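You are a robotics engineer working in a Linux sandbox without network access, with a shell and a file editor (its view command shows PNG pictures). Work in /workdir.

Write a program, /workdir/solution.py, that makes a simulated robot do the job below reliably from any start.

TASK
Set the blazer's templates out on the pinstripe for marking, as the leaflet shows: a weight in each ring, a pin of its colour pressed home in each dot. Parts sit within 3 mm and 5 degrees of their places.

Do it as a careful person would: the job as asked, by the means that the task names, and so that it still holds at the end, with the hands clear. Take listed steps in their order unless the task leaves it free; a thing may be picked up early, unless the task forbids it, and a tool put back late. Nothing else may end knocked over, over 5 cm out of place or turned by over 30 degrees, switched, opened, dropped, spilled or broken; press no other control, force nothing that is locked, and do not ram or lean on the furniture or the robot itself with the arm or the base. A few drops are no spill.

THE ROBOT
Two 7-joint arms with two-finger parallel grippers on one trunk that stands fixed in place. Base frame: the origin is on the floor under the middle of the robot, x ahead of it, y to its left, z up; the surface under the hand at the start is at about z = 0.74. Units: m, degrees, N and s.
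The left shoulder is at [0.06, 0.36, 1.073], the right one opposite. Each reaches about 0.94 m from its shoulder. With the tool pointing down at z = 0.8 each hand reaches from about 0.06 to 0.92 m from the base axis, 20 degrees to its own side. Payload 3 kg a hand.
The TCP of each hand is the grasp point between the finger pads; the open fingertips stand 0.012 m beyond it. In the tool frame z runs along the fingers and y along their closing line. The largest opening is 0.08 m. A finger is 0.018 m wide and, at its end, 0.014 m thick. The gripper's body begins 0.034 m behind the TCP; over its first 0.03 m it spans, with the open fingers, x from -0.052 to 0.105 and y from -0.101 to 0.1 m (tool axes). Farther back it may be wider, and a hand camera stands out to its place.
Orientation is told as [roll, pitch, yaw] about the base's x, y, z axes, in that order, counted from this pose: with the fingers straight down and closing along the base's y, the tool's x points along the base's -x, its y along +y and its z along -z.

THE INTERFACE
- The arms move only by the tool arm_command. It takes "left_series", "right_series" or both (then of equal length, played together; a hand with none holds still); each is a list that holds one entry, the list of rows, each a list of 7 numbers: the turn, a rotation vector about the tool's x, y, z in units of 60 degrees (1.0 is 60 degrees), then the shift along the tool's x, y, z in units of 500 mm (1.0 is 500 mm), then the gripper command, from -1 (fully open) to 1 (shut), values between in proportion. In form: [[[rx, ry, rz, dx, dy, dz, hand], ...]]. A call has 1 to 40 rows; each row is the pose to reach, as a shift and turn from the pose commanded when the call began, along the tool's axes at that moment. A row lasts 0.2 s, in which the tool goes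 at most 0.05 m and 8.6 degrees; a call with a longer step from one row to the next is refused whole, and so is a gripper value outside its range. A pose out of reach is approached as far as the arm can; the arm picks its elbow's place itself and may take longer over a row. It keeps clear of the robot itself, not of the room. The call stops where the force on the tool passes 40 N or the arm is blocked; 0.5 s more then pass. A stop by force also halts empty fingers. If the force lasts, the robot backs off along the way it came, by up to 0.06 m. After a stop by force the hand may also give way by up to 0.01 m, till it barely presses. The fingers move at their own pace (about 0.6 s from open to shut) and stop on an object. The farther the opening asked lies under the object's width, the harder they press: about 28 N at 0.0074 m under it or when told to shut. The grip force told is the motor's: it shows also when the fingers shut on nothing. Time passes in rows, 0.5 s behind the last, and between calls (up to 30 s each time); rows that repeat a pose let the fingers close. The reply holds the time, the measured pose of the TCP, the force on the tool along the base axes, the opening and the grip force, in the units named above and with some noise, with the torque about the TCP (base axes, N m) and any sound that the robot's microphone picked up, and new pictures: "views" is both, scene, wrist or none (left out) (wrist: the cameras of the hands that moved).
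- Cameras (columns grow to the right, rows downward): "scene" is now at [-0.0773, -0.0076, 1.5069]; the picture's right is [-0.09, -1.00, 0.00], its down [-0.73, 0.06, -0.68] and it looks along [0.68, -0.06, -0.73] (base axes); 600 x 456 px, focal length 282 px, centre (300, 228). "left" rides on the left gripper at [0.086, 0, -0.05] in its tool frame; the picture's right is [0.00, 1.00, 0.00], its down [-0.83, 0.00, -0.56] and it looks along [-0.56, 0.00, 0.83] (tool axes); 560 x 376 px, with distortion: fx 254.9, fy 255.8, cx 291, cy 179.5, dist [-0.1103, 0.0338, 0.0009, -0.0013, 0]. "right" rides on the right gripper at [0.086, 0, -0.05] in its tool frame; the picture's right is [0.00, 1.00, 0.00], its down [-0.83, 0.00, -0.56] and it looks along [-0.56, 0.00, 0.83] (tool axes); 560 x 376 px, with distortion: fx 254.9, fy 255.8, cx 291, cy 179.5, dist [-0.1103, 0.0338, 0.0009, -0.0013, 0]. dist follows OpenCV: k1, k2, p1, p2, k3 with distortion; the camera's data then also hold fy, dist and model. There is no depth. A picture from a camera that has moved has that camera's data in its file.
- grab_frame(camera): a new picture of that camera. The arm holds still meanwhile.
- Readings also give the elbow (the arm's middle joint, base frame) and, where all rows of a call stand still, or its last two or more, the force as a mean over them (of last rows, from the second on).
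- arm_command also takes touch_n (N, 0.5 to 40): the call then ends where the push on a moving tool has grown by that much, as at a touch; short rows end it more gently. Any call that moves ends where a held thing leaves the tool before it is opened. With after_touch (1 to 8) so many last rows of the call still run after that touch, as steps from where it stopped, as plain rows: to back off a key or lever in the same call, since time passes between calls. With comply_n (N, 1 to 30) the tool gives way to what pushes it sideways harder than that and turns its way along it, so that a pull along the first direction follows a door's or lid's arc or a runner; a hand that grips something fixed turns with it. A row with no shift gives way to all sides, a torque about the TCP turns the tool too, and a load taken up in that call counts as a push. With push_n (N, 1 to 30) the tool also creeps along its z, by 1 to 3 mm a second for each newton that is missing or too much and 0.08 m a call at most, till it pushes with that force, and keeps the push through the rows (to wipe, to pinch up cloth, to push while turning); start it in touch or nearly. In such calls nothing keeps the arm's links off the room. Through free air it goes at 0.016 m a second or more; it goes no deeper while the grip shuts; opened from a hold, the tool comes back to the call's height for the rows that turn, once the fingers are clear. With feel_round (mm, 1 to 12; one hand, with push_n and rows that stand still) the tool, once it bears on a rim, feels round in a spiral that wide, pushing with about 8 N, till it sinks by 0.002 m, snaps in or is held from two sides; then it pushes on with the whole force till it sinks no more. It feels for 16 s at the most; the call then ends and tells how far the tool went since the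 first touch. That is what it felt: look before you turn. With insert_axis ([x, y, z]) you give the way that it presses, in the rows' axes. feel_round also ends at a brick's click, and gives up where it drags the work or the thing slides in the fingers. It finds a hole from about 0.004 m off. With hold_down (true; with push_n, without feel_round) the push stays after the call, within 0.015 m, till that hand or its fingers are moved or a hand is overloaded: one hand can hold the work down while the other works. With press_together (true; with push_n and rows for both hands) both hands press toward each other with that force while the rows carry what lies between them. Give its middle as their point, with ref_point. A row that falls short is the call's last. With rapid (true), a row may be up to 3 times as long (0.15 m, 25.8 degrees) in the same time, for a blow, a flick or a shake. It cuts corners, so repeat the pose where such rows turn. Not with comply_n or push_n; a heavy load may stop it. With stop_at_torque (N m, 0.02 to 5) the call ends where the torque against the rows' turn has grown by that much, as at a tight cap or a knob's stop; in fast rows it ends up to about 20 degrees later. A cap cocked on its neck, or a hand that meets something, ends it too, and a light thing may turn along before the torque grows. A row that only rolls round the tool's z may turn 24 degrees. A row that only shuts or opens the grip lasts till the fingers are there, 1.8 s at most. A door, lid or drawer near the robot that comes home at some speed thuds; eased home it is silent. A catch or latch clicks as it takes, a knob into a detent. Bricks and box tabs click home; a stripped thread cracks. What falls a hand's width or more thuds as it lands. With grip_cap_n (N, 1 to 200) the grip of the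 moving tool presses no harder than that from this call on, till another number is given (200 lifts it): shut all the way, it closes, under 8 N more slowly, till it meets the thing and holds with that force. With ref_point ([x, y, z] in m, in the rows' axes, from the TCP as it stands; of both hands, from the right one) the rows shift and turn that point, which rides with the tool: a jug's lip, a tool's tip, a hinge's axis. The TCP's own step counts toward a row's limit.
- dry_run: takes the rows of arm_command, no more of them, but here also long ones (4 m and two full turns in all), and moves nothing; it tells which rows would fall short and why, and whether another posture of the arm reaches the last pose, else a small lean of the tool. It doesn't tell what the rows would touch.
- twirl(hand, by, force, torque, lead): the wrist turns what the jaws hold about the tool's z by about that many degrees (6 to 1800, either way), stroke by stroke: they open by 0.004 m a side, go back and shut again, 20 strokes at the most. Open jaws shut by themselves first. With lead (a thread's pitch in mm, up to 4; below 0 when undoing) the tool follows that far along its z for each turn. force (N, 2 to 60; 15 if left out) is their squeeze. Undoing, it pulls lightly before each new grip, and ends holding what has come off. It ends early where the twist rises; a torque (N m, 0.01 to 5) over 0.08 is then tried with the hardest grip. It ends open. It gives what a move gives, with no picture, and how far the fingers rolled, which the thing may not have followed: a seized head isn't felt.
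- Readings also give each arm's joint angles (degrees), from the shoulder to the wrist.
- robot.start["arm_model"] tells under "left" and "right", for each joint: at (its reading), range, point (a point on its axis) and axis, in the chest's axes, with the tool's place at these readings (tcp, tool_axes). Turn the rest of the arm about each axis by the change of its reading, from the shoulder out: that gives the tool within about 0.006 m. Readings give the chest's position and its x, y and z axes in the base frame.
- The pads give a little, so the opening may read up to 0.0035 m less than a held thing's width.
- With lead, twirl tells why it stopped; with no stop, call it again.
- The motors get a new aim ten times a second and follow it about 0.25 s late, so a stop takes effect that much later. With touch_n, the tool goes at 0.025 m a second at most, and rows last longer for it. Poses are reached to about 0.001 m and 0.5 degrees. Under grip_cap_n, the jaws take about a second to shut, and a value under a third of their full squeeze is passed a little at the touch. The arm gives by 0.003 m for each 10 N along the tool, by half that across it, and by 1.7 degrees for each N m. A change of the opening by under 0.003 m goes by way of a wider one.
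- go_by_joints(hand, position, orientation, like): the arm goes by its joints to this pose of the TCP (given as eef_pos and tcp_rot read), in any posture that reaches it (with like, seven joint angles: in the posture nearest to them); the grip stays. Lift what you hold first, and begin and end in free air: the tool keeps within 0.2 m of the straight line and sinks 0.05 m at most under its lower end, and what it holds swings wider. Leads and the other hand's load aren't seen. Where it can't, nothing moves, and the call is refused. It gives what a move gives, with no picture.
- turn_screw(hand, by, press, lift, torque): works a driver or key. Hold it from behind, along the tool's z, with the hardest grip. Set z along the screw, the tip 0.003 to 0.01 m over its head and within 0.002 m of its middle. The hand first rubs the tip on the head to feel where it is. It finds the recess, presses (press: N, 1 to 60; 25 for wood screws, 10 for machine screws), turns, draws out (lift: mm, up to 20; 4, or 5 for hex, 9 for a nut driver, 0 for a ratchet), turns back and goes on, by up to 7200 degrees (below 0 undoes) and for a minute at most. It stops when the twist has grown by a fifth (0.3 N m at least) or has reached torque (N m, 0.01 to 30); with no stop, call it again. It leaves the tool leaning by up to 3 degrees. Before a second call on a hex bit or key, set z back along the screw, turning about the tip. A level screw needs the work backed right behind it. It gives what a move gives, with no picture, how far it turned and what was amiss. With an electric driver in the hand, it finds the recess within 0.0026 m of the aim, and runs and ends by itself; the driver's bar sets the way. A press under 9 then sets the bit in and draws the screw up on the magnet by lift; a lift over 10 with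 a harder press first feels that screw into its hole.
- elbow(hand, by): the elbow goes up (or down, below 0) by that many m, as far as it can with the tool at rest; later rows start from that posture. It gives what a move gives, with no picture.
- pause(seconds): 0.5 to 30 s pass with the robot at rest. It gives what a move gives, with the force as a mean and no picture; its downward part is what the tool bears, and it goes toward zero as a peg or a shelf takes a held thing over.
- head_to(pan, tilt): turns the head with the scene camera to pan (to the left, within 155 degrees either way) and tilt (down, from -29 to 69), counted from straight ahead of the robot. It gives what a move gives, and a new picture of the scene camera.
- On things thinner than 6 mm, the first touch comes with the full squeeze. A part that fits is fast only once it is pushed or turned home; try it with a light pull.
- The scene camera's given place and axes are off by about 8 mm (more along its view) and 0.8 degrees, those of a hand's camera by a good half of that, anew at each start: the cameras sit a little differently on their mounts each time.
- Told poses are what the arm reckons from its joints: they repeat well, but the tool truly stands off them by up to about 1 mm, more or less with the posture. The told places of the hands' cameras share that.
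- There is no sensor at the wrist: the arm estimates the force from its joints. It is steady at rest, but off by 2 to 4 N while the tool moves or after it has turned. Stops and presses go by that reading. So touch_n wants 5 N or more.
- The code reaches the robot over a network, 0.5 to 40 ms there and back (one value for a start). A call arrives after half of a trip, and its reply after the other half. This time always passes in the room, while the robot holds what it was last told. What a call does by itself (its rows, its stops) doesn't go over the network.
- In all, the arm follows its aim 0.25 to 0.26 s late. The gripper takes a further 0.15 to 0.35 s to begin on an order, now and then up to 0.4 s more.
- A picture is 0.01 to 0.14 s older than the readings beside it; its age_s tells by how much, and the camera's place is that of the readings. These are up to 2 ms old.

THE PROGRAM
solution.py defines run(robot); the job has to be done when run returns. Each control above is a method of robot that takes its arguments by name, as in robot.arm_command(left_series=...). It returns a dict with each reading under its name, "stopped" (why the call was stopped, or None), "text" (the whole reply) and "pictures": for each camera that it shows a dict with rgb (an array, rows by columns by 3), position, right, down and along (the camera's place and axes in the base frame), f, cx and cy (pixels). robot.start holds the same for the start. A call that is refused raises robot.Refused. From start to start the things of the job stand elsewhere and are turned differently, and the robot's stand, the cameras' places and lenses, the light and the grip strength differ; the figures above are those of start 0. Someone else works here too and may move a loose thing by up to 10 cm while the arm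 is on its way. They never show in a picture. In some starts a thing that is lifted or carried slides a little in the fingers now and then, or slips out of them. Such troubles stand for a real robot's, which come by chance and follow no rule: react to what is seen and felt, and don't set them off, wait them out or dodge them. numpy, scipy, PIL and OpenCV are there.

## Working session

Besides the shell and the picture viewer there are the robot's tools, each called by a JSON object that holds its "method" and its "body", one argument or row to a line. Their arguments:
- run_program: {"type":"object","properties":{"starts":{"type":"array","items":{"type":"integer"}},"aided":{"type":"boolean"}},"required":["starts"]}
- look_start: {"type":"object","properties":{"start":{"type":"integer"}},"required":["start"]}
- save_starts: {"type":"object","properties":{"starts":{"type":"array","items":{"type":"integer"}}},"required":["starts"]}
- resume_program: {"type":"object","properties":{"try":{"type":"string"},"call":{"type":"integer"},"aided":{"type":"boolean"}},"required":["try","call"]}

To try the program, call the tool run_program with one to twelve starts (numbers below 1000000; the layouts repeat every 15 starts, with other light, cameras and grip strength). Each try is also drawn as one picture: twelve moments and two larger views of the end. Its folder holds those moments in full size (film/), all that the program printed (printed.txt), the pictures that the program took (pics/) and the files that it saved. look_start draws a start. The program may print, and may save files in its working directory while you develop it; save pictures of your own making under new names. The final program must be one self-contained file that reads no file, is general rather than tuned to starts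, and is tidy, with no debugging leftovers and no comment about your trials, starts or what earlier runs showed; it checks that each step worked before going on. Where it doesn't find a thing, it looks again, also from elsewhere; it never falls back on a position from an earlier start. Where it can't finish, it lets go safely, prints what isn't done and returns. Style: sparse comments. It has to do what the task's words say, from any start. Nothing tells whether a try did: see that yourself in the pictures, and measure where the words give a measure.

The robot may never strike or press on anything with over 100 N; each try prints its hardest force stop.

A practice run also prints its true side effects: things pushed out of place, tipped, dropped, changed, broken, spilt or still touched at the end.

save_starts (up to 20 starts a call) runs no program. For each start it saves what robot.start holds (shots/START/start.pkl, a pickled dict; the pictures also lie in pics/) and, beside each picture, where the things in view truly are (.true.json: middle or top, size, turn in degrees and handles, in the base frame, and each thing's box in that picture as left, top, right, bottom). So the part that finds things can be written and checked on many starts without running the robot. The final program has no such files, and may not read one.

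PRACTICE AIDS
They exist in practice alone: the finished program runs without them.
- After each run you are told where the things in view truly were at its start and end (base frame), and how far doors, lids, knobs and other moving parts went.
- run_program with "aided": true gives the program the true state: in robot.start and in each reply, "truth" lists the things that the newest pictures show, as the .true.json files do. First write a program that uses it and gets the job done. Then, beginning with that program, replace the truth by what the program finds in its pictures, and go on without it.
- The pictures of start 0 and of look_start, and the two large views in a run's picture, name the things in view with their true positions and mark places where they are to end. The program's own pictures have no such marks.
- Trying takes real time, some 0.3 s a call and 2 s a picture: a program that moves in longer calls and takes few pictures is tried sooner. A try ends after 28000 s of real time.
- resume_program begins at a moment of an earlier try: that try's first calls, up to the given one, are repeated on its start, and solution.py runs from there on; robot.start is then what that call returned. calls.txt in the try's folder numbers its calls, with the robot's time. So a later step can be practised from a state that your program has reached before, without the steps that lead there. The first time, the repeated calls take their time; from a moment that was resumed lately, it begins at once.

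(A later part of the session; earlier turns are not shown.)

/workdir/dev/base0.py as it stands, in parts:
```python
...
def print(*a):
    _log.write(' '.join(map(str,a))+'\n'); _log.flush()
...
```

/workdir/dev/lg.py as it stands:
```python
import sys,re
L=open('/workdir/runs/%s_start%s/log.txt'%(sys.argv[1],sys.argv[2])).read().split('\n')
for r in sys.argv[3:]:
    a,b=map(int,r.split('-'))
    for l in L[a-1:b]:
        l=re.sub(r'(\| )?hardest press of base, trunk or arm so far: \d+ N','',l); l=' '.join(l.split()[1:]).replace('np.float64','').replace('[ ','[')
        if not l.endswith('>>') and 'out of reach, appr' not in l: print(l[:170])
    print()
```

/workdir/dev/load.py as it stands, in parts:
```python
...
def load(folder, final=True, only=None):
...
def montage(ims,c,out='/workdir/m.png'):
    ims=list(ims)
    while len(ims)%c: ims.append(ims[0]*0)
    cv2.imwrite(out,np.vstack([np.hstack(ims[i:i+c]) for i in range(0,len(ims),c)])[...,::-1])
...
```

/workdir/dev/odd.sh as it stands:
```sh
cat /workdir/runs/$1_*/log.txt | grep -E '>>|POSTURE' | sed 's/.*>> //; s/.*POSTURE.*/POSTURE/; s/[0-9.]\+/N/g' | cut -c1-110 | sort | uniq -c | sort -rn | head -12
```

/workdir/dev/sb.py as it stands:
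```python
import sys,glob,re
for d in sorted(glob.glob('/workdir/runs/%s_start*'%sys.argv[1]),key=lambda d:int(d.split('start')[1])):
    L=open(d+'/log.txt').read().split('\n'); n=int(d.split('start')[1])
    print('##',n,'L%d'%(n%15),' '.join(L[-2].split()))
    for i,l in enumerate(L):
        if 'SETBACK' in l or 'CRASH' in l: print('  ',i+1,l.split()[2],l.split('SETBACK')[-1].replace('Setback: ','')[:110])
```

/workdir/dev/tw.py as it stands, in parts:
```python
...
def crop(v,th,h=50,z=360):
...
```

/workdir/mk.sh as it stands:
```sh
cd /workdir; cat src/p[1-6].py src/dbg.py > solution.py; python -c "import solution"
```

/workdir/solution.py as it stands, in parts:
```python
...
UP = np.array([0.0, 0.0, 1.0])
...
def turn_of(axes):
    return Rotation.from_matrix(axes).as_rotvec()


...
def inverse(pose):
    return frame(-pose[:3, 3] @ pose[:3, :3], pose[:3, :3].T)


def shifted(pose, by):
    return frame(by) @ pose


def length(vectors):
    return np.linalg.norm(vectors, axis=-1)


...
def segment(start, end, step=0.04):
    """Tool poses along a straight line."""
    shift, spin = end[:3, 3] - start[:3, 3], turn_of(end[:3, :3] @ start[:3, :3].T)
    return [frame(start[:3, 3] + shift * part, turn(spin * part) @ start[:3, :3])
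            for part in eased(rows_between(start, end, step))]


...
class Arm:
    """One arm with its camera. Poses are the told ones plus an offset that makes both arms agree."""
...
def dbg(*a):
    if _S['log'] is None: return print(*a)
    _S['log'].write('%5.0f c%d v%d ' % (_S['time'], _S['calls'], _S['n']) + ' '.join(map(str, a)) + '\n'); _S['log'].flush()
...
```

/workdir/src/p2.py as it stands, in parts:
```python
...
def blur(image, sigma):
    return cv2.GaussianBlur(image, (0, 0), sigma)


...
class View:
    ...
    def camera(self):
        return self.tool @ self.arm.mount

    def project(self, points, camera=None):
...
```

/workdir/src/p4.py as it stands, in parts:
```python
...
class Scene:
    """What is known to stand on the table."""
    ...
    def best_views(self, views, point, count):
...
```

```bash
cd /workdir && cat > src/chaos.py <<'EOF'

# ---- practice only: lets loads fall on purpose, to rehearse the recovery
_play = Arm.play; _drops = {}; _rng = np.random.default_rng()
def _chaos(self, poses, rest=0, **o):
    kind = type(self.held).__name__
    if self.held and not o and len(poses) > 6 and length(poses[-1][:2, 3] - self.aim[:2, 3]) > 0.04 and _drops.get(kind, 0) < 2 and _rng.random() < (0.12 if kind == 'Pin' else 0.4):
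        _drops[kind] = _drops.get(kind, 0) + 1
        k = _rng.integers(3, len(poses) + 1); steps = [inverse(self.aim) @ p for p in poses[:k]]
        rows = [np.r_[np.degrees(turn_of(s[:3, :3])) / 60, s[:3, 3] / 0.5, 1 if i < k - 3 else -0.5].tolist() for i, s in enumerate(steps)]
        self.reading = self.robot.arm_command(**{self.name + '_series': [rows]}); self.aim = poses[k - 1]
        dbg('SETBACK (chaos)', self.held.name, (self.aim[:3, 3] * 1e3).round())
        _play(self, segment(self.aim, shifted(self.aim, 0.02 * UP)), 4)
        return 'dropped'
    return _play(self, poses, rest, **o)
Arm.play = _chaos
EOF
sh mk.sh; cat src/chaos.py >> solution.py; python -c "import solution"; cd dev; timeout 500 python t5.py 1 4 7 10
```

```text
== 1 13
   blue [ 0.8  -0.12] right cost 15.5 room 2.8 w 38 skew 54 lean 10 False True 2s
== 4 13
   flap [0.65 0.31] left cost 4.4 room 26.0 w 40 skew 0 lean 0 False True 3s
   red [ 0.88 -0.39] right cost 29.5 room 0.2 w 42 skew 48 lean 18 False True 2s
== 7 13
   flap [0.7  0.25] left cost 4.5 room 26.0 w 40 skew 0 lean 0 False True 6s
== 10 13
   red [ 0.74 -0.06] right cost 13.2 room 4.1 w 49 skew 66 lean 10 False True 3s
```

{"method": "run_program", "body": {
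  "starts": [32,34,39,41,45,46,47,48,49,50,52,55],
  "aided": true
}}

```text
start 32: the program ran to its end; ended at 1832 s after 1032 calls; force stops 1, the hardest at 40 N; side effects: none; picture: runs/018_start32/film.png
truly, at the start (base frame, m): collar template middle [0.631, 0.144, 0.75], turned 9.0 degrees; cloth weight middle [0.893, 0.128, 0.755], turned -172.0 degrees; flap template middle [0.542, 0.281, 0.75], turned -150.0 degrees; cloth weight middle [0.849, 0.264, 0.755], turned -149.0 degrees; cuff template middle [0.751, -0.566, 0.75], turned 137.0 degrees; cloth weight middle [0.806, -0.07, 0.755], turned 91.0 degrees; lapel template middle [0.641, -0.42, 0.75], turned 177.0 degrees; cloth weight middle [0.825, -0.144, 0.755], turned -122.0 degrees; red marking pin middle [0.806, -0.343, 0.764], turned 95.0 degrees; blue marking pin middle [0.819, -0.453, 0.746], turned 89.0 degrees; blue marking pin middle [0.898, -0.426, 0.746], turned -153.0 degrees; red marking pin middle [0.792, -0.208, 0.746], turned -178.0 degrees; red marking pin middle [0.581, -0.348, 0.761], turned -103.0 degrees; small button back middle [0.6, 0.39, 0.747], turned 164.0 degrees; large button back middle [0.675, 0.385, 0.747], turned 90.0 degrees
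truly, at the end (base frame, m): collar template middle [0.713, -0.051, 0.768], turned -90.0 degrees; cloth weight middle [0.608, -0.282, 0.776], turned 158.0 degrees; flap template middle [0.713, -0.251, 0.768], turned -90.0 degrees; cloth weight middle [0.709, -0.286, 0.776], turned 82.0 degrees; cuff template middle [0.608, -0.025, 0.768], turned -90.0 degrees; cloth weight middle [0.711, -0.098, 0.776], turned 121.0 degrees; lapel template middle [0.61, -0.224, 0.768], turned -90.0 degrees; cloth weight middle [0.785, -0.208, 0.765], turned -140.0 degrees; red marking pin middle [0.59, -0.159, 0.765], turned 139.0 degrees; blue marking pin middle [0.702, -0.206, 0.765], turned 0.0 degrees; blue marking pin middle [0.612, -0.071, 0.765], turned 135.0 degrees; red marking pin middle [0.716, 0.0, 0.765], turned -1.0 degrees; red marking pin middle [0.594, -0.198, 0.765], turned 60.0 degrees; large satin button shell middle [0.58, 0.475, 0.745], turned 90.0 degrees; small satin button shell middle [0.577, 0.615, 0.745], turned 90.0 degrees; small button back middle [0.6, 0.39, 0.747], turned 164.0 degrees
Not done: weight on the cuff.

start 34: the program ran to its end; ended at 1724 s after 976 calls; force stops 0; side effects: none; picture: runs/018_start34/film.png
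truly, at the start (base frame, m): collar template middle [0.719, 0.177, 0.75], turned -5.0 degrees; cloth weight middle [0.878, 0.15, 0.755], turned 143.0 degrees; flap template middle [0.644, 0.304, 0.75], turned -172.0 degrees; cloth weight middle [0.825, 0.284, 0.755], turned 40.0 degrees; cuff template middle [0.56, -0.578, 0.75], turned -143.0 degrees; cloth weight middle [0.77, 0.032, 0.755], turned 78.0 degrees; lapel template middle [0.617, -0.423, 0.75], turned 179.0 degrees; cloth weight middle [0.758, -0.123, 0.755], turned 32.0 degrees; red marking pin middle [0.723, 0.021, 0.762], turned 56.0 degrees; blue marking pin middle [0.773, -0.047, 0.746], turned -5.0 degrees; blue marking pin middle [0.864, -0.448, 0.746], turned 176.0 degrees; red marking pin middle [0.728, -0.326, 0.746], turned 174.0 degrees; red marking pin middle [0.888, -0.395, 0.746], turned 78.0 degrees; small button back middle [0.55, 0.39, 0.747], turned 164.0 degrees; large button back middle [0.625, 0.385, 0.747], turned 90.0 degrees; large satin button shell middle [0.53, 0.475, 0.745], turned 90.0 degrees
truly, at the end (base frame, m): collar template middle [0.663, -0.052, 0.768], turned -90.0 degrees; cloth weight middle [0.562, 0.014, 0.776], turned 46.0 degrees; flap template middle [0.662, -0.251, 0.768], turned -90.0 degrees; cloth weight middle [0.558, -0.283, 0.776], turned 130.0 degrees; cuff template middle [0.559, -0.025, 0.768], turned -90.0 degrees; cloth weight middle [0.661, -0.098, 0.776], turned 48.0 degrees; lapel template middle [0.559, -0.224, 0.768], turned -90.0 degrees; cloth weight middle [0.659, -0.287, 0.776], turned -28.0 degrees; red marking pin middle [0.666, 0.0, 0.765], turned 55.0 degrees; blue marking pin middle [0.652, -0.206, 0.765], turned 20.0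 degrees; blue marking pin middle [0.562, -0.071, 0.765], turned -150.0 degrees; red marking pin middle [0.544, -0.198, 0.765], turned -55.0 degrees; red marking pin middle [0.54, -0.159, 0.765], turned 165.0 degrees; large satin button shell middle [0.53, 0.475, 0.745], turned 90.0 degrees; small button back middle [0.525, 0.545, 0.747], turned -159.0 degrees; small satin button shell middle [0.527, 0.615, 0.745], turned 90.0 degrees
All templates, pins and weights are in place.

start 39: the program ran to its end; ended at 539 s after 315 calls; force stops 0; side effects: none; picture: runs/018_start39/film.png
truly, at the start (base frame, m): collar template middle [0.609, 0.249, 0.75], turned -2.0 degrees; cloth weight middle [0.783, 0.358, 0.755], turned -114.0 degrees; flap template middle [0.501, 0.387, 0.75], turned -169.0 degrees; cloth weight middle [0.776, 0.176, 0.755], turned 158.0 degrees; cuff template middle [0.488, -0.487, 0.75], turned -109.0 degrees; cloth weight middle [0.781, 0.096, 0.755], turned -162.0 degrees; lapel template middle [0.621, -0.337, 0.75], turned 177.0 degrees; cloth weight middle [0.902, -0.246, 0.755], turned -162.0 degrees; red marking pin middle [0.807, -0.328, 0.746], turned 98.0 degrees; blue marking pin middle [0.727, -0.463, 0.746], turned 14.0 degrees; blue marking pin middle [0.738, -0.231, 0.746], turned -145.0 degrees; red marking pin middle [0.78, 0.026, 0.746], turned -176.0 degrees; red marking pin middle [0.598, -0.409, 0.746], turned -102.0 degrees
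truly, at the end (base frame, m): collar template middle [0.662, 0.049, 0.768], turned -90.0 degrees; cloth weight middle [0.783, 0.358, 0.755], turned -114.0 degrees; flap template middle [0.663, -0.151, 0.768], turned -90.0 degrees; cloth weight middle [0.776, 0.176, 0.755], turned 158.0 degrees; cuff template middle [0.54, -0.073, 0.785], turned -95.0 degrees; cloth weight middle [0.781, 0.096, 0.755], turned -162.0 degrees; lapel template middle [0.559, -0.124, 0.768], turned -90.0 degrees; cloth weight middle [0.902, -0.246, 0.755], turned -162.0 degrees; red marking pin middle [0.807, -0.328, 0.746], turned 98.0 degrees; blue marking pin middle [0.727, -0.463, 0.746], turned 14.0 degrees; blue marking pin middle [0.738, -0.231, 0.746], turned -145.0 degrees; red marking pin middle [0.78, 0.026, 0.746], turned -176.0 degrees; red marking pin middle [0.598, -0.409, 0.746], turned -102.0 degrees; small button back middle [0.55, 0.49, 0.747], turned 164.0 degrees; large satin button shell middle [0.53, 0.575, 0.745], turned 90.0 degrees; large button back middle [0.625, 0.485, 0.747], turned 90.0 degrees
Not done: cuff template, blue pin in the flap, blue pin in the cuff, red pin in the collar, red pin in the lapel, red pin in the lapel, weight on the flap, weight on the collar, weight on the lapel, weight on the cuff.

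start 41: the program ran to its end; ended at 757 s after 418 calls; force stops 0; side effects: none; picture: runs/018_start41/film.png
truly, at the start (base frame, m): collar template middle [0.615, 0.294, 0.75], turned 1.0 degrees; cloth weight middle [0.878, 0.313, 0.755], turned -15.0 degrees; flap template middle [0.576, 0.395, 0.75], turned -180.0 degrees; cloth weight middle [0.78, 0.303, 0.755], turned -171.0 degrees; cuff template middle [0.573, -0.423, 0.75], turned 36.0 degrees; cloth weight middle [0.788, 0.195, 0.755], turned 91.0 degrees; lapel template middle [0.561, -0.277, 0.75], turned 176.0 degrees; cloth weight middle [0.77, 0.052, 0.755], turned 82.0 degrees; red marking pin middle [0.73, -0.117, 0.746], turned 27.0 degrees; blue marking pin middle [0.706, -0.25, 0.746], turned -144.0 degrees; blue marking pin middle [0.671, -0.06, 0.765], turned -117.0 degrees; red marking pin middle [0.708, -0.316, 0.746], turned -158.0 degrees; red marking pin middle [0.516, -0.227, 0.746], turned -96.0 degrees; leaflet middle [0.924, 0.015, 0.873], turned -90.0 degrees
truly, at the end (base frame, m): collar template middle [0.661, 0.099, 0.768], turned -90.0 degrees; cloth weight middle [0.878, 0.313, 0.755], turned -15.0 degrees; flap template middle [0.663, -0.101, 0.768], turned -90.0 degrees; cloth weight middle [0.78, 0.303, 0.755], turned -171.0 degrees; cuff template middle [0.589, -0.227, 0.777], turned 122.0 degrees; cloth weight middle [0.788, 0.195, 0.755], turned 91.0 degrees; lapel template middle [0.573, -0.199, 0.768], turned -143.0 degrees; cloth weight middle [0.77, 0.052, 0.755], turned 82.0 degrees; blue marking pin middle [0.706, -0.25, 0.746], turned -144.0 degrees; blue marking pin middle [0.389, 0.0, 0.746], turned -90.0 degrees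; red marking pin middle [0.708, -0.316, 0.746], turned -158.0 degrees; small button back middle [0.55, 0.54, 0.747], turned 164.0 degrees; large satin button shell middle [0.53, 0.625, 0.745], turned 90.0 degrees; large button back middle [0.625, 0.535, 0.747], turned 90.0 degrees; small button back middle [0.525, 0.695, 0.747], turned -159.0 degrees; small satin button shell middle [0.527, 0.765, 0.745], turned 90.0 degrees
Not done: lapel template, cuff template, blue pin in the flap, blue pin in the cuff, red pin in the collar, red pin in the lapel, red pin in the lapel, weight on the flap, weight on the collar, weight on the lapel, weight on the cuff.

start 45: the program ran to its end; ended at 1467 s after 824 calls; force stops 0; side effects: none; picture: runs/018_start45/film.png
truly, at the start (base frame, m): collar template middle [0.545, 0.252, 0.75], turned 12.0 degrees; cloth weight middle [0.761, 0.213, 0.755], turned -3.0 degrees; flap template middle [0.55, 0.377, 0.75], turned 178.0 degrees; cloth weight middle [0.872, 0.273, 0.755], turned -30.0 degrees; cuff template middle [0.453, -0.472, 0.75], turned 177.0 degrees; cloth weight middle [0.769, 0.101, 0.755], turned 5.0 degrees; lapel template middle [0.556, -0.358, 0.75], turned 175.0 degrees; cloth weight middle [0.78, 0.01, 0.755], turned 90.0 degrees; red marking pin middle [0.731, -0.231, 0.746], turned -170.0 degrees; blue marking pin middle [0.727, -0.433, 0.746], turned 178.0 degrees; blue marking pin middle [0.748, -0.157, 0.746], turned -148.0 degrees; red marking pin middle [0.8, -0.073, 0.746], turned 11.0 degrees; red marking pin middle [0.81, -0.377, 0.746], turned 112.0 degrees
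truly, at the end (base frame, m): collar template middle [0.662, 0.048, 0.768], turned -90.0 degrees; cloth weight middle [0.562, 0.115, 0.776], turned -63.0 degrees; flap template middle [0.662, -0.151, 0.768], turned -90.0 degrees; cloth weight middle [0.659, -0.186, 0.776], turned -30.0 degrees; cuff template middle [0.557, 0.075, 0.768], turned -90.0 degrees; cloth weight middle [0.558, -0.183, 0.776], turned -10.0 degrees; lapel template middle [0.558, -0.125, 0.768], turned -90.0 degrees; cloth weight middle [0.661, 0.003, 0.776], turned 44.0 degrees; red marking pin middle [0.54, -0.059, 0.765], turned -1.0 degrees; blue marking pin middle [0.562, 0.029, 0.765], turned 164.0 degrees; blue marking pin middle [0.652, -0.106, 0.765], turned 91.0 degrees; red marking pin middle [0.666, 0.1, 0.765], turned -179.0 degrees; red marking pin middle [0.544, -0.098, 0.765], turned -28.0 degrees; small button back middle [0.55, 0.49, 0.747], turned 164.0 degrees; large satin button shell middle [0.53, 0.575, 0.745], turned 90.0 degrees; small button back middle [0.525, 0.645, 0.747], turned -159.0 degrees
All templates, pins and weights are in place.

start 46: the program ran to its end; ended at 428 s after 245 calls; force stops 0; side effects: none; picture: runs/018_start46/film.png
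truly, at the start (base frame, m): collar template middle [0.615, 0.301, 0.75], turned 0.0 degrees; cloth weight middle [0.759, 0.285, 0.755], turned 94.0 degrees; flap template middle [0.552, 0.439, 0.75], turned -161.0 degrees; cloth weight middle [0.787, 0.214, 0.755], turned 111.0 degrees; cuff template middle [0.504, -0.446, 0.75], turned 176.0 degrees; cloth weight middle [0.849, 0.326, 0.755], turned -84.0 degrees; lapel template middle [0.508, -0.279, 0.75], turned 154.0 degrees; cloth weight middle [0.771, 0.022, 0.755], turned -150.0 degrees; red marking pin middle [0.656, -0.253, 0.746], turned 46.0 degrees; blue marking pin middle [0.75, 0.139, 0.746], turned -20.0 degrees; blue marking pin middle [0.805, -0.125, 0.746], turned 29.0 degrees; red marking pin middle [0.795, 0.112, 0.746], turned -18.0 degrees; red marking pin middle [0.772, -0.305, 0.746], turned -179.0 degrees; small button back middle [0.55, 0.54, 0.747], turned 164.0 degrees; large button back middle [0.625, 0.535, 0.747], turned 90.0 degrees
truly, at the end (base frame, m): collar template middle [0.641, 0.243, 0.768], turned -28.0 degrees; cloth weight middle [0.759, 0.285, 0.755], turned 94.0 degrees; flap template middle [0.662, -0.101, 0.768], turned -90.0 degrees; cloth weight middle [0.787, 0.214, 0.755], turned 111.0 degrees; cuff template middle [0.504, -0.446, 0.75], turned 176.0 degrees; cloth weight middle [0.849, 0.326, 0.755], turned -84.0 degrees; lapel template middle [0.508, -0.279, 0.75], turned 154.0 degrees; cloth weight middle [0.771, 0.022, 0.755], turned -150.0 degrees; red marking pin middle [0.656, -0.253, 0.746], turned 46.0 degrees; blue marking pin middle [0.75, 0.139, 0.746], turned -20.0 degrees; red marking pin middle [0.795, 0.112, 0.746], turned -18.0 degrees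; red marking pin middle [0.772, -0.305, 0.746], turned -179.0 degrees; small button back middle [0.55, 0.54, 0.747], turned 164.0 degrees; large satin button shell middle [0.53, 0.625, 0.745], turned 90.0 degrees; large button back middle [0.625, 0.535, 0.747], turned 90.0 degrees; small satin button shell middle [0.527, 0.765, 0.745], turned 90.0 degrees
Not done: collar template, lapel template, cuff template, blue pin in the flap, blue pin in the cuff, red pin in the collar, red pin in the lapel, red pin in the lapel, weight on the flap, weight on the collar, weight on the lapel, weight on the cuff.

start 47: the program ran to its end; ended at 1515 s after 857 calls; force stops 0; side effects: none; picture: runs/018_start47/film.png
truly, at the start (base frame, m): collar template middle [0.631, 0.143, 0.75], turned 9.0 degrees; cloth weight middle [0.893, 0.128, 0.755], turned -172.0 degrees; flap template middle [0.542, 0.281, 0.75], turned -150.0 degrees; cloth weight middle [0.849, 0.264, 0.755], turned -149.0 degrees; cuff template middle [0.751, -0.566, 0.75], turned 137.0 degrees; cloth weight middle [0.806, -0.071, 0.755], turned 91.0 degrees; lapel template middle [0.641, -0.42, 0.75], turned 177.0 degrees; cloth weight middle [0.825, -0.144, 0.755], turned -122.0 degrees; red marking pin middle [0.806, -0.344, 0.764], turned 95.0 degrees; blue marking pin middle [0.819, -0.453, 0.746], turned 89.0 degrees; blue marking pin middle [0.898, -0.426, 0.746], turned -153.0 degrees; red marking pin middle [0.792, -0.208, 0.746], turned -178.0 degrees; red marking pin middle [0.581, -0.348, 0.761], turned -103.0 degrees; small button back middle [0.6, 0.39, 0.747], turned 164.0 degrees; large button back middle [0.675, 0.385, 0.747], turned 90.0 degrees
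truly, at the end (base frame, m): collar template middle [0.712, -0.051, 0.768], turned -90.0 degrees; cloth weight middle [0.709, -0.286, 0.776], turned 68.0 degrees; flap template middle [0.713, -0.252, 0.768], turned -90.0 degrees; cloth weight middle [0.607, -0.283, 0.776], turned 88.0 degrees; cuff template middle [0.608, -0.025, 0.768], turned -90.0 degrees; cloth weight middle [0.711, -0.099, 0.776], turned 136.0 degrees; lapel template middle [0.609, -0.224, 0.768], turned -90.0 degrees; cloth weight middle [0.611, 0.012, 0.776], turned -160.0 degrees; red marking pin middle [0.594, -0.198, 0.765], turned 51.0 degrees; blue marking pin middle [0.702, -0.206, 0.765], turned 33.0 degrees; blue marking pin middle [0.612, -0.071, 0.765], turned -7.0 degrees; red marking pin middle [0.716, 0.0, 0.765], turned -3.0 degrees; red marking pin middle [0.59, -0.159, 0.765], turned -103.0 degrees; large satin button shell middle [0.58, 0.475, 0.745], turned 90.0 degrees; small button back middle [0.575, 0.545, 0.747], turned -159.0 degrees; small satin button shell middle [0.577, 0.615, 0.745], turned 90.0 degrees
All templates, pins and weights are in place.

start 48: the program ran to its end; ended at 1815 s after 1034 calls; force stops 0; side effects: none; picture: runs/018_start48/film.png
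truly, at the start (base frame, m): collar template middle [0.636, 0.254, 0.75], turned -2.0 degrees; cloth weight middle [0.793, 0.231, 0.755], turned 111.0 degrees; flap template middle [0.665, 0.369, 0.75], turned 169.0 degrees; cloth weight middle [0.784, 0.115, 0.755], turned 31.0 degrees; cuff template middle [0.546, -0.453, 0.75], turned -175.0 degrees; cloth weight middle [0.82, 0.321, 0.755], turned 129.0 degrees; lapel template middle [0.618, -0.323, 0.75], turned 179.0 degrees; cloth weight middle [0.777, 0.001, 0.755], turned 16.0 degrees; red marking pin middle [0.734, 0.143, 0.746], turned -9.0 degrees; blue marking pin middle [0.765, 0.057, 0.746], turned -62.0 degrees; blue marking pin middle [0.825, -0.368, 0.746], turned -60.0 degrees; red marking pin middle [0.545, -0.056, 0.763], turned 153.0 degrees; red marking pin middle [0.647, -0.106, 0.764], turned -108.0 degrees; small button back middle [0.55, 0.49, 0.747], turned 164.0 degrees; large button back middle [0.625, 0.485, 0.747], turned 90.0 degrees; leaflet middle [0.924, -0.035, 0.873], turned -90.0 degrees
truly, at the end (base frame, m): collar template middle [0.662, 0.048, 0.768], turned -90.0 degrees; cloth weight middle [0.561, 0.113, 0.776], turned 51.0 degrees; flap template middle [0.663, -0.152, 0.768], turned -90.0 degrees; cloth weight middle [0.558, -0.183, 0.776], turned 1.0 degrees; cuff template middle [0.558, 0.075, 0.768], turned -90.0 degrees; cloth weight middle [0.659, -0.185, 0.776], turned 41.0 degrees; lapel template middle [0.56, -0.124, 0.768], turned -90.0 degrees; cloth weight middle [0.66, 0.002, 0.776], turned -18.0 degrees; red marking pin middle [0.544, -0.098, 0.765], turned -77.0 degrees; blue marking pin middle [0.652, -0.106, 0.765], turned 0.0 degrees; blue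 marking pin middle [0.562, 0.029, 0.765], turned 131.0 degrees; red marking pin middle [0.54, -0.059, 0.765], turned -60.0 degrees; red marking pin middle [0.666, 0.1, 0.765], turned 60.0 degrees; small button back middle [0.55, 0.49, 0.747], turned 164.0 degrees; large satin button shell middle [0.53, 0.575, 0.745], turned 90.0 degrees; small button back middle [0.525, 0.645, 0.747], turned -159.0 degrees
All templates, pins and weights are in place.

start 49: the program ran to its end; ended at 554 s after 314 calls; force stops 0; side effects: none; picture: runs/018_start49/film.png
truly, at the start (base frame, m): collar template middle [0.719, 0.177, 0.75], turned -5.0 degrees; cloth weight middle [0.878, 0.15, 0.755], turned 143.0 degrees; flap template middle [0.644, 0.305, 0.75], turned -172.0 degrees; cloth weight middle [0.825, 0.285, 0.755], turned 40.0 degrees; cuff template middle [0.56, -0.578, 0.75], turned -143.0 degrees; cloth weight middle [0.77, 0.032, 0.755], turned 78.0 degrees; lapel template middle [0.618, -0.423, 0.75], turned 179.0 degrees; cloth weight middle [0.758, -0.123, 0.755], turned 32.0 degrees; red marking pin middle [0.723, 0.022, 0.762], turned 56.0 degrees; blue marking pin middle [0.773, -0.047, 0.746], turned -5.0 degrees; blue marking pin middle [0.864, -0.448, 0.746], turned 176.0 degrees; red marking pin middle [0.728, -0.325, 0.746], turned 174.0 degrees; red marking pin middle [0.889, -0.395, 0.746], turned 78.0 degrees; small button back middle [0.55, 0.39, 0.747], turned 164.0 degrees; large button back middle [0.625, 0.385, 0.747], turned 90.0 degrees
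truly, at the end (base frame, m): collar template middle [0.662, -0.052, 0.768], turned -90.0 degrees; cloth weight middle [0.878, 0.15, 0.755], turned 143.0 degrees; flap template middle [0.662, -0.251, 0.768], turned -90.0 degrees; cloth weight middle [0.825, 0.285, 0.755], turned 40.0 degrees; cuff template middle [0.558, -0.025, 0.768], turned -90.0 degrees; cloth weight middle [0.77, 0.032, 0.755], turned 78.0 degrees; lapel template middle [0.618, -0.331, 0.772], turned -129.0 degrees; cloth weight middle [0.758, -0.123, 0.755], turned 32.0 degrees; red marking pin middle [0.723, 0.022, 0.762], turned 56.0 degrees; blue marking pin middle [0.773, -0.047, 0.746], turned -5.0 degrees; blue marking pin middle [0.864, -0.448, 0.746], turned 176.0 degrees; red marking pin middle [0.728, -0.325, 0.746], turned 174.0 degrees; red marking pin middle [0.889, -0.395, 0.746], turned 78.0 degrees; large satin button shell middle [0.53, 0.475, 0.745], turned 90.0 degrees; small button back middle [0.525, 0.545, 0.747], turned -159.0 degrees; small satin button shell middle [0.527, 0.615, 0.745], turned 90.0 degrees
Not done: lapel template, blue pin in the flap, blue pin in the cuff, red pin in the collar, red pin in the lapel, red pin in the lapel, weight on the flap, weight on the collar, weight on the lapel, weight on the cuff.

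start 50: the program ran to its end; ended at 1198 s after 677 calls; force stops 0; side effects: none; picture: runs/018_start50/film.png
truly, at the start (base frame, m): collar template middle [0.576, 0.234, 0.75], turned -4.0 degrees; cloth weight middle [0.73, 0.247, 0.755], turned 135.0 degrees; flap template middle [0.589, 0.39, 0.75], turned -21.0 degrees; cloth weight middle [0.78, 0.078, 0.755], turned -54.0 degrees; cuff template middle [0.555, -0.491, 0.75], turned 37.0 degrees; cloth weight middle [0.743, 0.332, 0.755], turned 5.0 degrees; lapel template middle [0.574, -0.341, 0.75], turned -180.0 degrees; cloth weight middle [0.854, 0.273, 0.755], turned 49.0 degrees; red marking pin middle [0.731, -0.323, 0.746], turned 60.0 degrees; blue marking pin middle [0.735, -0.392, 0.746], turned -96.0 degrees; blue marking pin middle [0.777, -0.463, 0.746], turned 162.0 degrees; red marking pin middle [0.795, -0.034, 0.746], turned 25.0 degrees; red marking pin middle [0.738, -0.202, 0.746], turned 58.0 degrees; large satin button shell middle [0.53, 0.575, 0.745], turned 90.0 degrees; small button back middle [0.525, 0.645, 0.747], turned -159.0 degrees; small satin button shell middle [0.527, 0.715, 0.745], turned 90.0 degrees
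truly, at the end (base frame, m): collar template middle [0.662, 0.049, 0.768], turned -90.0 degrees; cloth weight middle [0.73, 0.247, 0.755], turned 135.0 degrees; flap template middle [0.662, -0.151, 0.768], turned -90.0 degrees; cloth weight middle [0.78, 0.078, 0.755], turned -54.0 degrees; cuff template middle [0.558, 0.075, 0.768], turned -90.0 degrees; cloth weight middle [0.743, 0.332, 0.755], turned 5.0 degrees; lapel template middle [0.559, -0.124, 0.768], turned -90.0 degrees; cloth weight middle [0.854, 0.273, 0.755], turned 49.0 degrees; red marking pin middle [0.544, -0.098, 0.765], turned 178.0 degrees; blue marking pin middle [0.433, -0.589, 0.746], turned 56.0 degrees; blue marking pin middle [0.562, 0.029, 0.765], turned -169.0 degrees; red marking pin middle [0.666, 0.1, 0.765], turned -30.0 degrees; red marking pin middle [0.54, -0.059, 0.765], turned 165.0 degrees; small button back middle [0.55, 0.49, 0.747], turned 164.0 degrees; large satin button shell middle [0.53, 0.575, 0.745], turned 90.0 degrees; small button back middle [0.525, 0.645, 0.747], turned -159.0 degrees
Not done: blue pin in the flap, weight on the flap, weight on the collar, weight on the lapel, weight on the cuff.

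start 52: the program ran to its end; ended at 1125 s after 650 calls; force stops 0; side effects: none; picture: runs/018_start52/film.png
truly, at the start (base frame, m): collar template middle [0.611, 0.148, 0.75], turned 6.0 degrees; cloth weight middle [0.817, 0.133, 0.755], turned -150.0 degrees; flap template middle [0.71, 0.253, 0.75], turned -3.0 degrees; cloth weight middle [0.872, 0.225, 0.755], turned 49.0 degrees; cuff template middle [0.449, -0.542, 0.75], turned -84.0 degrees; cloth weight middle [0.772, 0.063, 0.755], turned 81.0 degrees; lapel template middle [0.623, -0.434, 0.75], turned -170.0 degrees; cloth weight middle [0.776, -0.131, 0.755], turned -108.0 degrees; red marking pin middle [0.722, -0.168, 0.762], turned 133.0 degrees; blue marking pin middle [0.497, -0.264, 0.761], turned 102.0 degrees; blue marking pin middle [0.591, -0.535, 0.746], turned 103.0 degrees; red marking pin middle [0.782, -0.447, 0.746], turned -63.0 degrees; red marking pin middle [0.826, -0.462, 0.746], turned 167.0 degrees; small button back middle [0.55, 0.39, 0.747], turned 164.0 degrees; large button back middle [0.625, 0.385, 0.747], turned 90.0 degrees
truly, at the end (base frame, m): collar template middle [0.662, -0.051, 0.768], turned -90.0 degrees; cloth weight middle [0.558, -0.282, 0.776], turned -162.0 degrees; flap template middle [0.662, -0.251, 0.768], turned -90.0 degrees; cloth weight middle [0.562, 0.014, 0.776], turned -11.0 degrees; cuff template middle [0.558, -0.025, 0.768], turned -90.0 degrees; cloth weight middle [0.661, -0.098, 0.776], turned 35.0 degrees; lapel template middle [0.559, -0.225, 0.768], turned -90.0 degrees; cloth weight middle [0.659, -0.286, 0.776], turned -168.0 degrees; red marking pin middle [0.666, 0.0, 0.765], turned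 133.0 degrees; blue marking pin middle [0.652, -0.206, 0.765], turned 73.0 degrees; blue marking pin middle [0.562, -0.071, 0.765], turned 179.0 degrees; red marking pin middle [0.54, -0.159, 0.765], turned 164.0 degrees; red marking pin middle [0.544, -0.198, 0.765], turned 165.0 degrees; large satin button shell middle [0.53, 0.475, 0.745], turned 90.0 degrees; small button back middle [0.525, 0.545, 0.747], turned -159.0 degrees; small satin button shell middle [0.527, 0.615, 0.745], turned 90.0 degrees
All templates, pins and weights are in place.

start 55: the program ran to its end; ended at 1634 s after 955 calls; force stops 1, the hardest at 40 N; side effects: none; picture: runs/018_start55/film.png
truly, at the start (base frame, m): collar template middle [0.548, 0.3, 0.75], turned -176.0 degrees; cloth weight middle [0.851, 0.294, 0.755], turned -155.0 degrees; flap template middle [0.584, 0.422, 0.75], turned 176.0 degrees; cloth weight middle [0.748, 0.349, 0.755], turned 99.0 degrees; cuff template middle [0.526, -0.424, 0.75], turned 114.0 degrees; cloth weight middle [0.765, 0.122, 0.755], turned 82.0 degrees; lapel template middle [0.605, -0.272, 0.75], turned 178.0 degrees; cloth weight middle [0.77, 0.003, 0.755], turned -54.0 degrees; red marking pin middle [0.742, -0.056, 0.746], turned 149.0 degrees; blue marking pin middle [0.644, -0.348, 0.746], turned -64.0 degrees; red marking pin middle [0.771, 0.187, 0.746], turned -34.0 degrees; red marking pin middle [0.744, 0.062, 0.746], turned -19.0 degrees; large button back middle [0.625, 0.535, 0.747], turned 90.0 degrees; small button back middle [0.55, 0.54, 0.747], turned 164.0 degrees; large satin button shell middle [0.53, 0.625, 0.745], turned 90.0 degrees
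truly, at the end (base frame, m): collar template middle [0.662, 0.099, 0.768], turned -90.0 degrees; cloth weight middle [0.562, 0.164, 0.776], turned -170.0 degrees; flap template middle [0.662, -0.101, 0.768], turned -90.0 degrees; cloth weight middle [0.558, -0.133, 0.776], turned 114.0 degrees; cuff template middle [0.558, 0.126, 0.768], turned -90.0 degrees; cloth weight middle [0.661, 0.051, 0.776], turned 44.0 degrees; lapel template middle [0.559, -0.074, 0.768], turned -90.0 degrees; cloth weight middle [0.66, -0.138, 0.776], turned -69.0 degrees; red marking pin middle [0.544, -0.048, 0.765], turned -137.0 degrees; blue marking pin middle [0.652, -0.056, 0.765], turned -30.0 degrees; blue marking pin middle [0.562, 0.079, 0.765], turned -176.0 degrees; red marking pin middle [0.666, 0.15, 0.765], turned -175.0 degrees; red marking pin middle [0.54, -0.009, 0.765], turned -105.0 degrees; large satin button shell middle [0.53, 0.625, 0.745], turned 90.0 degrees; large button back middle [0.625, 0.535, 0.747], turned 90.0 degrees; small button back middle [0.525, 0.695, 0.747], turned -159.0 degrees
All templates, pins and weights are in place.
```

```bash
cd /workdir; python dev/sb.py 018; sh dev/odd.sh 018
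```

```text
## 32 L2 1832 c1032 v231 cpu 95
   13 v21  (chaos) flap [ 698. -159.  816.]
   14 v21  the right arm was stopped: dropped.
   24 v33  (chaos) collar [657.  91. 816.]
   25 v33  the left arm was stopped: dropped.
   97 v90  (chaos) blue [590. -67. 817.]
   98 v90  the right arm was stopped: dropped.
   125 v115  (chaos) red [ 595. -249.  831.]
   126 v115  the right arm was stopped: dropped.
   180 v157  (chaos) weight [ 744. -250.  824.]
   181 v157  the right arm was stopped: dropped.
   201 v176  (chaos) weight [764. 161. 805.]
   202 v176  the left arm was stopped: dropped.
   216 v191  nothing was found for the weight on the cuff.
   220 v201  nothing was found for the weight on the cuff.
   223 v211  nothing was found for the weight on the cuff.
   226 v221  nothing was found for the weight on the cuff.
## 34 L4 1724 c976 v202 cpu 91
   13 v21  (chaos) flap [570. 194. 816.]
   14 v21  the left arm was stopped: dropped.
   20 v32  (chaos) flap [533. 147. 796.]
   21 v32  the left arm was stopped: dropped.
   85 v82  (chaos) blue [ 664. -316.  949.]
   86 v82  the right arm was stopped: dropped.
   112 v108  (chaos) red [ 519. -131.  819.]
   113 v108  the right arm was stopped: dropped.
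   188 v167  (chaos) weight [736. -47. 960.]
   189 v167  the left arm was stopped: dropped.
   203 v182  (chaos) weight [758. 100. 879.]
   204 v182  the left arm was stopped: dropped.
## 39 L9 539 c315 v98 cpu 38
   20 v25  (chaos) collar [641. 176. 817.]
   21 v25  the left arm was stopped: dropped.
   45 v48  (chaos) cuff [547. -43. 816.]
   46 v48  the right arm was stopped: dropped.
   49 v58  nothing was found for the cuff template.
   53 v68  nothing was found for the cuff template.
   56 v78  nothing was found for the cuff template.
   59 v88  nothing was found for the cuff template.
## 41 L11 757 c418 v137 cpu 86
   36 v36  (chaos) lapel [ 559. -178.  816.]
   37 v36  the right arm was stopped: dropped.
   43 v47  (chaos) cuff [ 576. -183.  816.]
   44 v47  the right arm was stopped: dropped.
   48 v57  nothing was found for the lapel template.
   52 v67  nothing was found for the cuff template.
   56 v77  nothing was found for the lapel template.
   60 v87  nothing was found for the cuff template.
   63 v97  nothing was found for the lapel template.
   66 v107  nothing was found for the cuff template.
   69 v117  nothing was found for the lapel template.
   73 v127  nothing was found for the cuff template.
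## 45 L0 1467 c824 v178 cpu 74
   20 v25  (chaos) collar [659.  70. 816.]
   21 v25  the left arm was stopped: dropped.
   37 v43  (chaos) lapel [ 552. -314.  815.]
   38 v43  the right arm was stopped: dropped.
   131 v114  (chaos) red [ 698. -243.  799.]
   132 v114  the right arm was stopped: dropped.
   156 v140  (chaos) weight [ 720. -102.  826.]
   157 v140  the left arm was stopped: dropped.
## 46 L1 428 c245 v86 cpu 36
   12 v21  the flap is no longer where it was.
   19 v32  (chaos) collar [648. 214. 816.]
   20 v32  the left arm was stopped: dropped.
   30 v46  nothing was found for the collar template.
   33 v56  nothing was found for the collar template.
   36 v66  nothing was found for the collar template.
   39 v76  nothing was found for the collar template.
## 47 L2 1515 c857 v190 cpu 80
   13 v21  (chaos) flap [628.  31. 818.]
   14 v21  the right arm was stopped: dropped.
   20 v32  (chaos) collar [586. 148. 816.]
   21 v32  the left arm was stopped: dropped.
   144 v122  (chaos) weight [ 730. -264.  825.]
   145 v122  the right arm was stopped: dropped.
   165 v149  the weight on the lapel does not sit right.
   189 v169  (chaos) weight [717. 174. 824.]
   190 v169  the left arm was stopped: dropped.
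## 48 L3 1814 c1034 v230 cpu 101
   19 v25  (chaos) flap [677. 156. 815.]
   20 v25  the left arm was stopped: dropped.
   38 v41  (chaos) flap [624. -96. 815.]
   39 v41  the left arm was stopped: dropped.
   49 v55  the red did not come up.
   92 v93  (chaos) blue [590.  79. 811.]
   93 v93  the left arm was stopped: dropped.
   99 v106  no hand can get at the blue.
   140 v141  (chaos) red [467.  -3. 832.]
   141 v141  the left arm was stopped: dropped.
   202 v195  (chaos) weight [737. -76. 825.]
   203 v195  the left arm was stopped: dropped.
## 49 L4 554 c314 v89 cpu 45
   34 v33  (chaos) lapel [ 595. -352.  816.]
   35 v33  the right arm was stopped: dropped.
   46 v47  nothing was found for the lapel template.
   50 v57  nothing was found for the lapel template.
   56 v68  the lapel is no longer where it was.
   62 v79  (chaos) lapel [ 586. -293.  816.]
   63 v79  the right arm was stopped: dropped.
## 50 L5 1198 c677 v161 cpu 87
   20 v25  (chaos) collar [597. 208. 816.]
   21 v25  the left arm was stopped: dropped.
   45 v47  (chaos) cuff [ 570. -260.  816.]
   46 v47  the right arm was stopped: dropped.
   67 v67  (chaos) blue [ 620. -224.  827.]
   68 v67  the right arm was stopped: dropped.
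   134 v118  no hand can get at a blue pin.
   139 v129  no hand can get at a blue pin.
   144 v140  no hand can get at a blue pin.
   149 v151  no hand can get at a blue pin.
## 52 L7 1125 c650 v136 cpu 58
   13 v21  (chaos) flap [463.  46. 816.]
   14 v21  the left arm was stopped: dropped.
   24 v33  (chaos) collar [627. 117. 816.]
   25 v33  the left arm was stopped: dropped.
## 55 L10 1634 c955 v215 cpu 86
   36 v36  (chaos) lapel [ 591. -231.  817.]
   37 v36  the right arm was stopped: dropped.
   43 v47  (chaos) cuff [ 534. -310.  816.]
   44 v47  the right arm was stopped: dropped.
   117 v103  (chaos) red [704. -41. 814.]
   118 v103  the right arm was stopped: dropped.
   175 v155  (chaos) weight [732.  93. 805.]
   176 v155  the left arm was stopped: dropped.
   182 v166  (chaos) weight [631. -48. 825.]
   183 v166  the left arm was stopped: dropped.
   194 v184  the weight on the cuff does not sit right.
     39 heard: snap
     30 POSTURE
      3 heard: thud
      2 stopped in row N (right hand): the force on the tool passed its limit at N N (the readings are from after the 
      1 stopped in row N (left hand): the held thing left the tool; the commanded pose is now the measured one
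```

```bash
cd /workdir/dev; cat > crop.py <<'EOF'
from load import *
# crop.py run  start,lo,hi,x,y,z,halfmm ...
o=[]; n=int(os.environ.get('N',2))
for a in sys.argv[2:]:
    s,lo,hi,x,y,z,half=map(int,a.split(',')); p=np.array([x,y,z])/1e3
    r,arms,V,T=load('/workdir/runs/%s_start%s'%(sys.argv[1],s))
    V=[v for v in V if lo<=v.n<=hi]; B=Scene.best_views(None,V,p,n)
    print(s,[(t['name'],t['centre'],t['yaw'],t['tilt']) for t in B[0].truth if length(t['centre']-p)<0.04])
    for v in B:
        c=v.project(p); h=int(half*.255/length(v.camera[:3,3]-p))
        im=cv2.resize(cv2.getRectSubPix(v.raw,(2*h,2*h),tuple(map(float,c))),(260,260),interpolation=cv2.INTER_CUBIC); cv2.putText(im,'%d:%d'%(s,v.n),(2,14),0,.5,(255,255,0)); o.append(im)
montage(o,4)
EOF
python crop.py 018 39,49,70,540,-73,785,130 41,48,70,580,-210,770,150 46,33,56,641,243,768,140 49,34,57,600,-350,765,140 49,80,90,618,-331,772,140 32,177,200,785,-208,765,60 50,116,130,433,-589,746,60 48,104,106,590,79,765,60; cd ..; python dev/lg.py 018 47 160-165; python dev/lg.py 018 55 186-194;python dev/lg.py 018 48 96-99; grep -n -B3 -A2 'passed its' runs/018_start{32,55}/log.txt | cut -c18-220
```

```text
39 [('cuff template', [0.54, -0.073, 0.785], -95.0, 8)]
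41 [('cuff template', [0.589, -0.227, 0.777], 122.0, 20), ('lapel template', [0.573, -0.199, 0.768], -143.0, 13)]
46 [('collar template', [0.641, 0.243, 0.768], -28.0, 15)]
49 []
49 [('lapel template', [0.618, -0.331, 0.772], -129.0, 12)]
32 [('cloth weight', [0.785, -0.208, 0.765], -140.0, 41)]
50 [('blue marking pin', [0.433, -0.589, 0.746], 56.0, 89)]
48 [('cuff template', [0.558, 0.075, 0.768], -90.0, 0), ('blue marking pin', [0.619, 0.076, 0.764], -74.0, 90)]
c646 v142 gripped 0.0155 [-0.5 0.9 3.3] [0.1 0.54 1.44]
c652 v143 in hand weight share 0.80 [0.2 0. 28.44] [-1.46 0.08 27.83] turn [-0.01 0.34 0. ] @[610 -283 796] t1 ERR [1.6 -0.1 -1.9] t7
c655 v143 laid 0.0 [-2.3 0. 1.8] [0.38 -0.23 1.13]
c661 v145 sits weight on the lapel 2 share 0.60 [-0.91 -2.17 0. ] tilt 0.0 yaw 0.0 @[606 -282 776] t0 ERR [-0.1 0.2 -0.5] t0
c669 v149 sits weight on the lapel 4 share 0.64 [-0.84 -2.15 0. ] tilt 0.0 yaw 0.0 @[606 -282 776] t0 ERR [-0.1 0.2 -0.5] t0
c669 v149 SETBACK Setback: the weight on the lapel does not sit right.

c811 v176 grasp weight right cost 1.9 room 13.2 w 40 yaw 80 lean 0 True
c813 v177 hover share 0.27 [-0.55 -0.42 0. ] @[664 -5 773] t0 ERR [2.4 0.4 -5.1] t16
c817 v177 >> stopped in row 1 (right hand): the force on the tool passed its limit at 40 N (the readings are from after the stop); the commanded pose is now the measured 
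c817 v177 gripped 0.0151 [-2.2 -3.7 5.3] [1. -0.1 8.02]
c823 v178 in hand weight share 0.65 [0.26 0. 35.02] [-3.86 0.21 34.95] turn [-0.02 -0.09 0. ] @[562 168 794] t0 ERR [0.2 5.1 -6. ] t16
c826 v178 laid 0.0 [-2.5 0. -0.4] [0.08 0.62 -0.22]
c832 v180 sits weight on the cuff 2 share 0.81 [3.34 0.04 0. ] tilt 0.0 yaw 0.0 @[562 160 776] t0 ERR [-0.4 -0.5 -0.1] t0
c840 v184 sits weight on the cuff 4 share 0.75 [3.23 0.03 0. ] tilt 0.0 yaw 0.0 @[562 161 776] t0 ERR [-0.5 -0.4 -0.1] t0
c840 v184 SETBACK Setback: the weight on the cuff does not sit right.

c415 v104 ===== blue pin in the cuff
c420 v106 study 0.7045454545454546 @[624 75 749] t14 ERR [4.7 -1.4 -14.7] t90
c420 v106 needle (0.5, (0.0)) @[624 75 749] t14 ERR [4.7 -1.4 -14.7] t90
c421 v106 SETBACK Setback: no hand can get at the blue.

log.txt-137- 1071 c602 v131 needle (np.float64(1.63044385974335), np.float64(0.04115396618760008)) @[445   0 745] t91 ERR [ 0.7 -1.1 -1. ] y-179 t90
log.txt-138- 1074 c603 v131 grasp red right cost 1.2 room 26.0 w 24 yaw 1 lean 0 True 
log.txt-139- 1082 c606 v132 hover share 0.95 [ 0.72 -0.08  0.  ] @[445   0 745] t90 ERR [ 1.4 -1.1 -0.9] y-179 t90
log.txt:140: 1090 c610 v132    >> stopped in row 1 (right hand): the force on the tool passed its limit at 40 N (the readings are from after the stop); the commanded pose is now the measured one
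log.txt-141- 1090 c610 v132 gripped 0.0149 [-0.8  0.2  0.8] [-0.71  0.4   0.57]
log.txt-142- 1110 c622 v134 offer share 0.86 [-0.71  0.    7.68] [0.29 0.05 9.02] [-0.   -1.81 -0.76] @[494  10 822] t46 ERR [-0.5 -0.4 -0.4] y116 t48

log.txt-185- 1388 c810 v176 ===== weight on the cuff
log.txt-186- 1392 c811 v176 grasp weight right cost 1.9 room 13.2 w 40 yaw 80 lean 0 True 
log.txt-187- 1396 c813 v177 hover share 0.27 [-0.55 -0.42  0.  ] @[664  -5 773] t0 ERR [ 2.4  0.4 -5.1] t16
log.txt:188: 1403 c817 v177    >> stopped in row 1 (right hand): the force on the tool passed its limit at 40 N (the readings are from after the stop); the commanded pose is now the measured one
log.txt-189- 1403 c817 v177 gripped 0.0151 [-2.2 -3.7  5.3] [ 1.   -0.1   8.02]
log.txt-190- 1412 c823 v178 in hand weight share 0.65 [ 0.26  0.   35.02] [-3.86  0.21 34.95] turn [-0.02 -0.09  0.  ] @[562 168 794] t0 ERR [ 0.2  5.1 -6. ] t16
```

View /workdir/m.png

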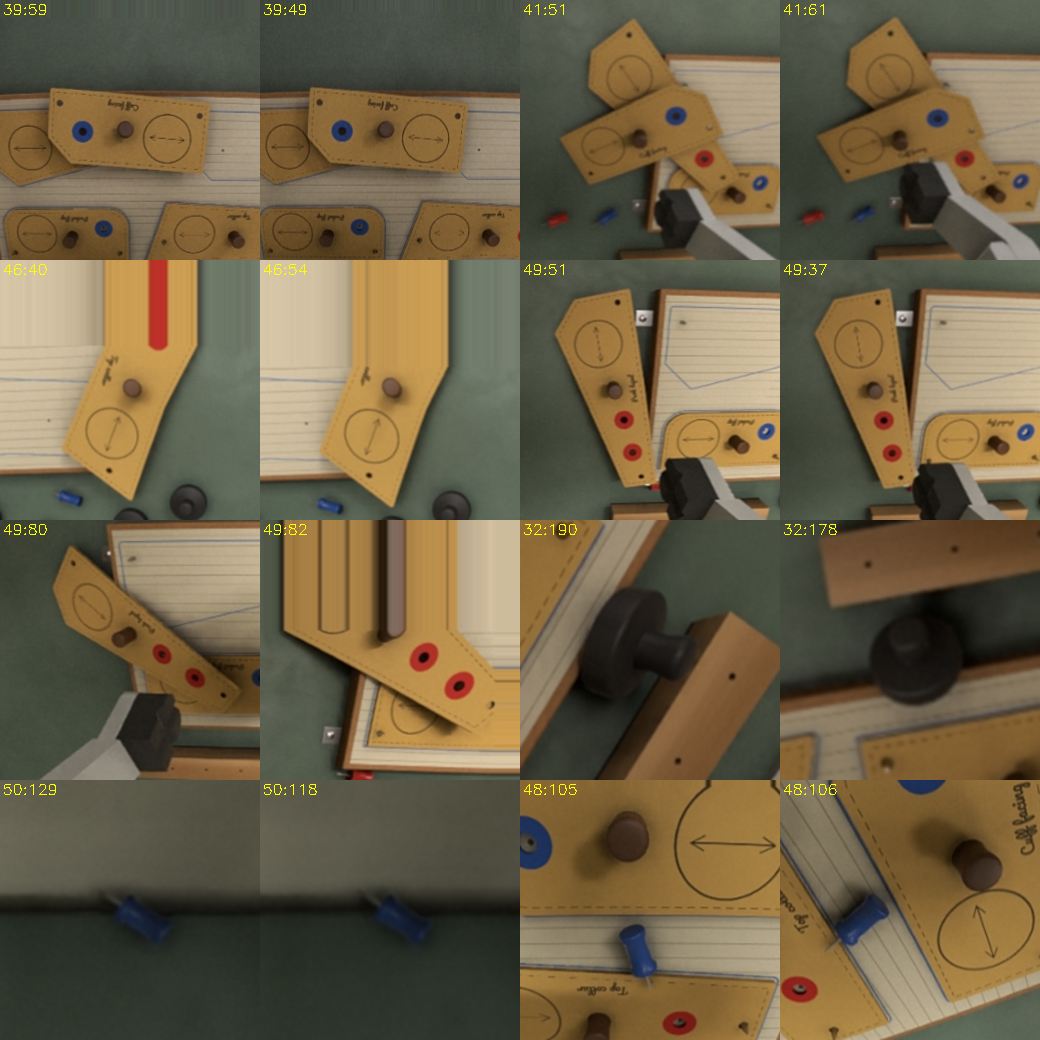

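```bash
cd /workdir/dev; cat > t13.py <<'EOF'
from load import *
o=[]
def crop(v,im,p,half):
    c=v.project(p); h=int(half*.255/length(v.camera[:3,3]-p))
    if im.ndim==2: im=np.dstack([np.clip(im*255,0,255).astype(np.uint8)]*3)
    return cv2.resize(cv2.getRectSubPix(im,(2*h,2*h),tuple(map(float,c))),(170,170),interpolation=cv2.INTER_CUBIC)
for s,lo,hi,p in ((32,177,186,(785,-208,765)),(55,167,176,(662,-5,778))):
    r,arms,V,T=load('/workdir/runs/018_start%d'%s); p=np.array(p)/1e3
    B=Scene.best_views(None,[v for v in V if lo<=v.n<=hi],p,3)
    for v in (B*3)[:3]: o+=[crop(v,v.raw,p,60),crop(v,v.black,p,60)]
for s,lo,hi,p in ((39,49,58,(540,-73,785)),(41,48,57,(580,-210,770))):
    r,arms,V,T=load('/workdir/runs/018_start%d'%s); p=np.array(p)/1e3
    B=Scene.best_views(None,[v for v in V if lo<=v.n<=hi],p,3)
    for v in (B*3)[:3]: o+=[crop(v,(v.card>.18)*1.,p,140),crop(v,blur(np.clip(v.dark-v.dark_bulk,0,.25),1.5)*6,p,140)]
montage(o,6)
EOF
python t13.py
```

```text
(no output)
```

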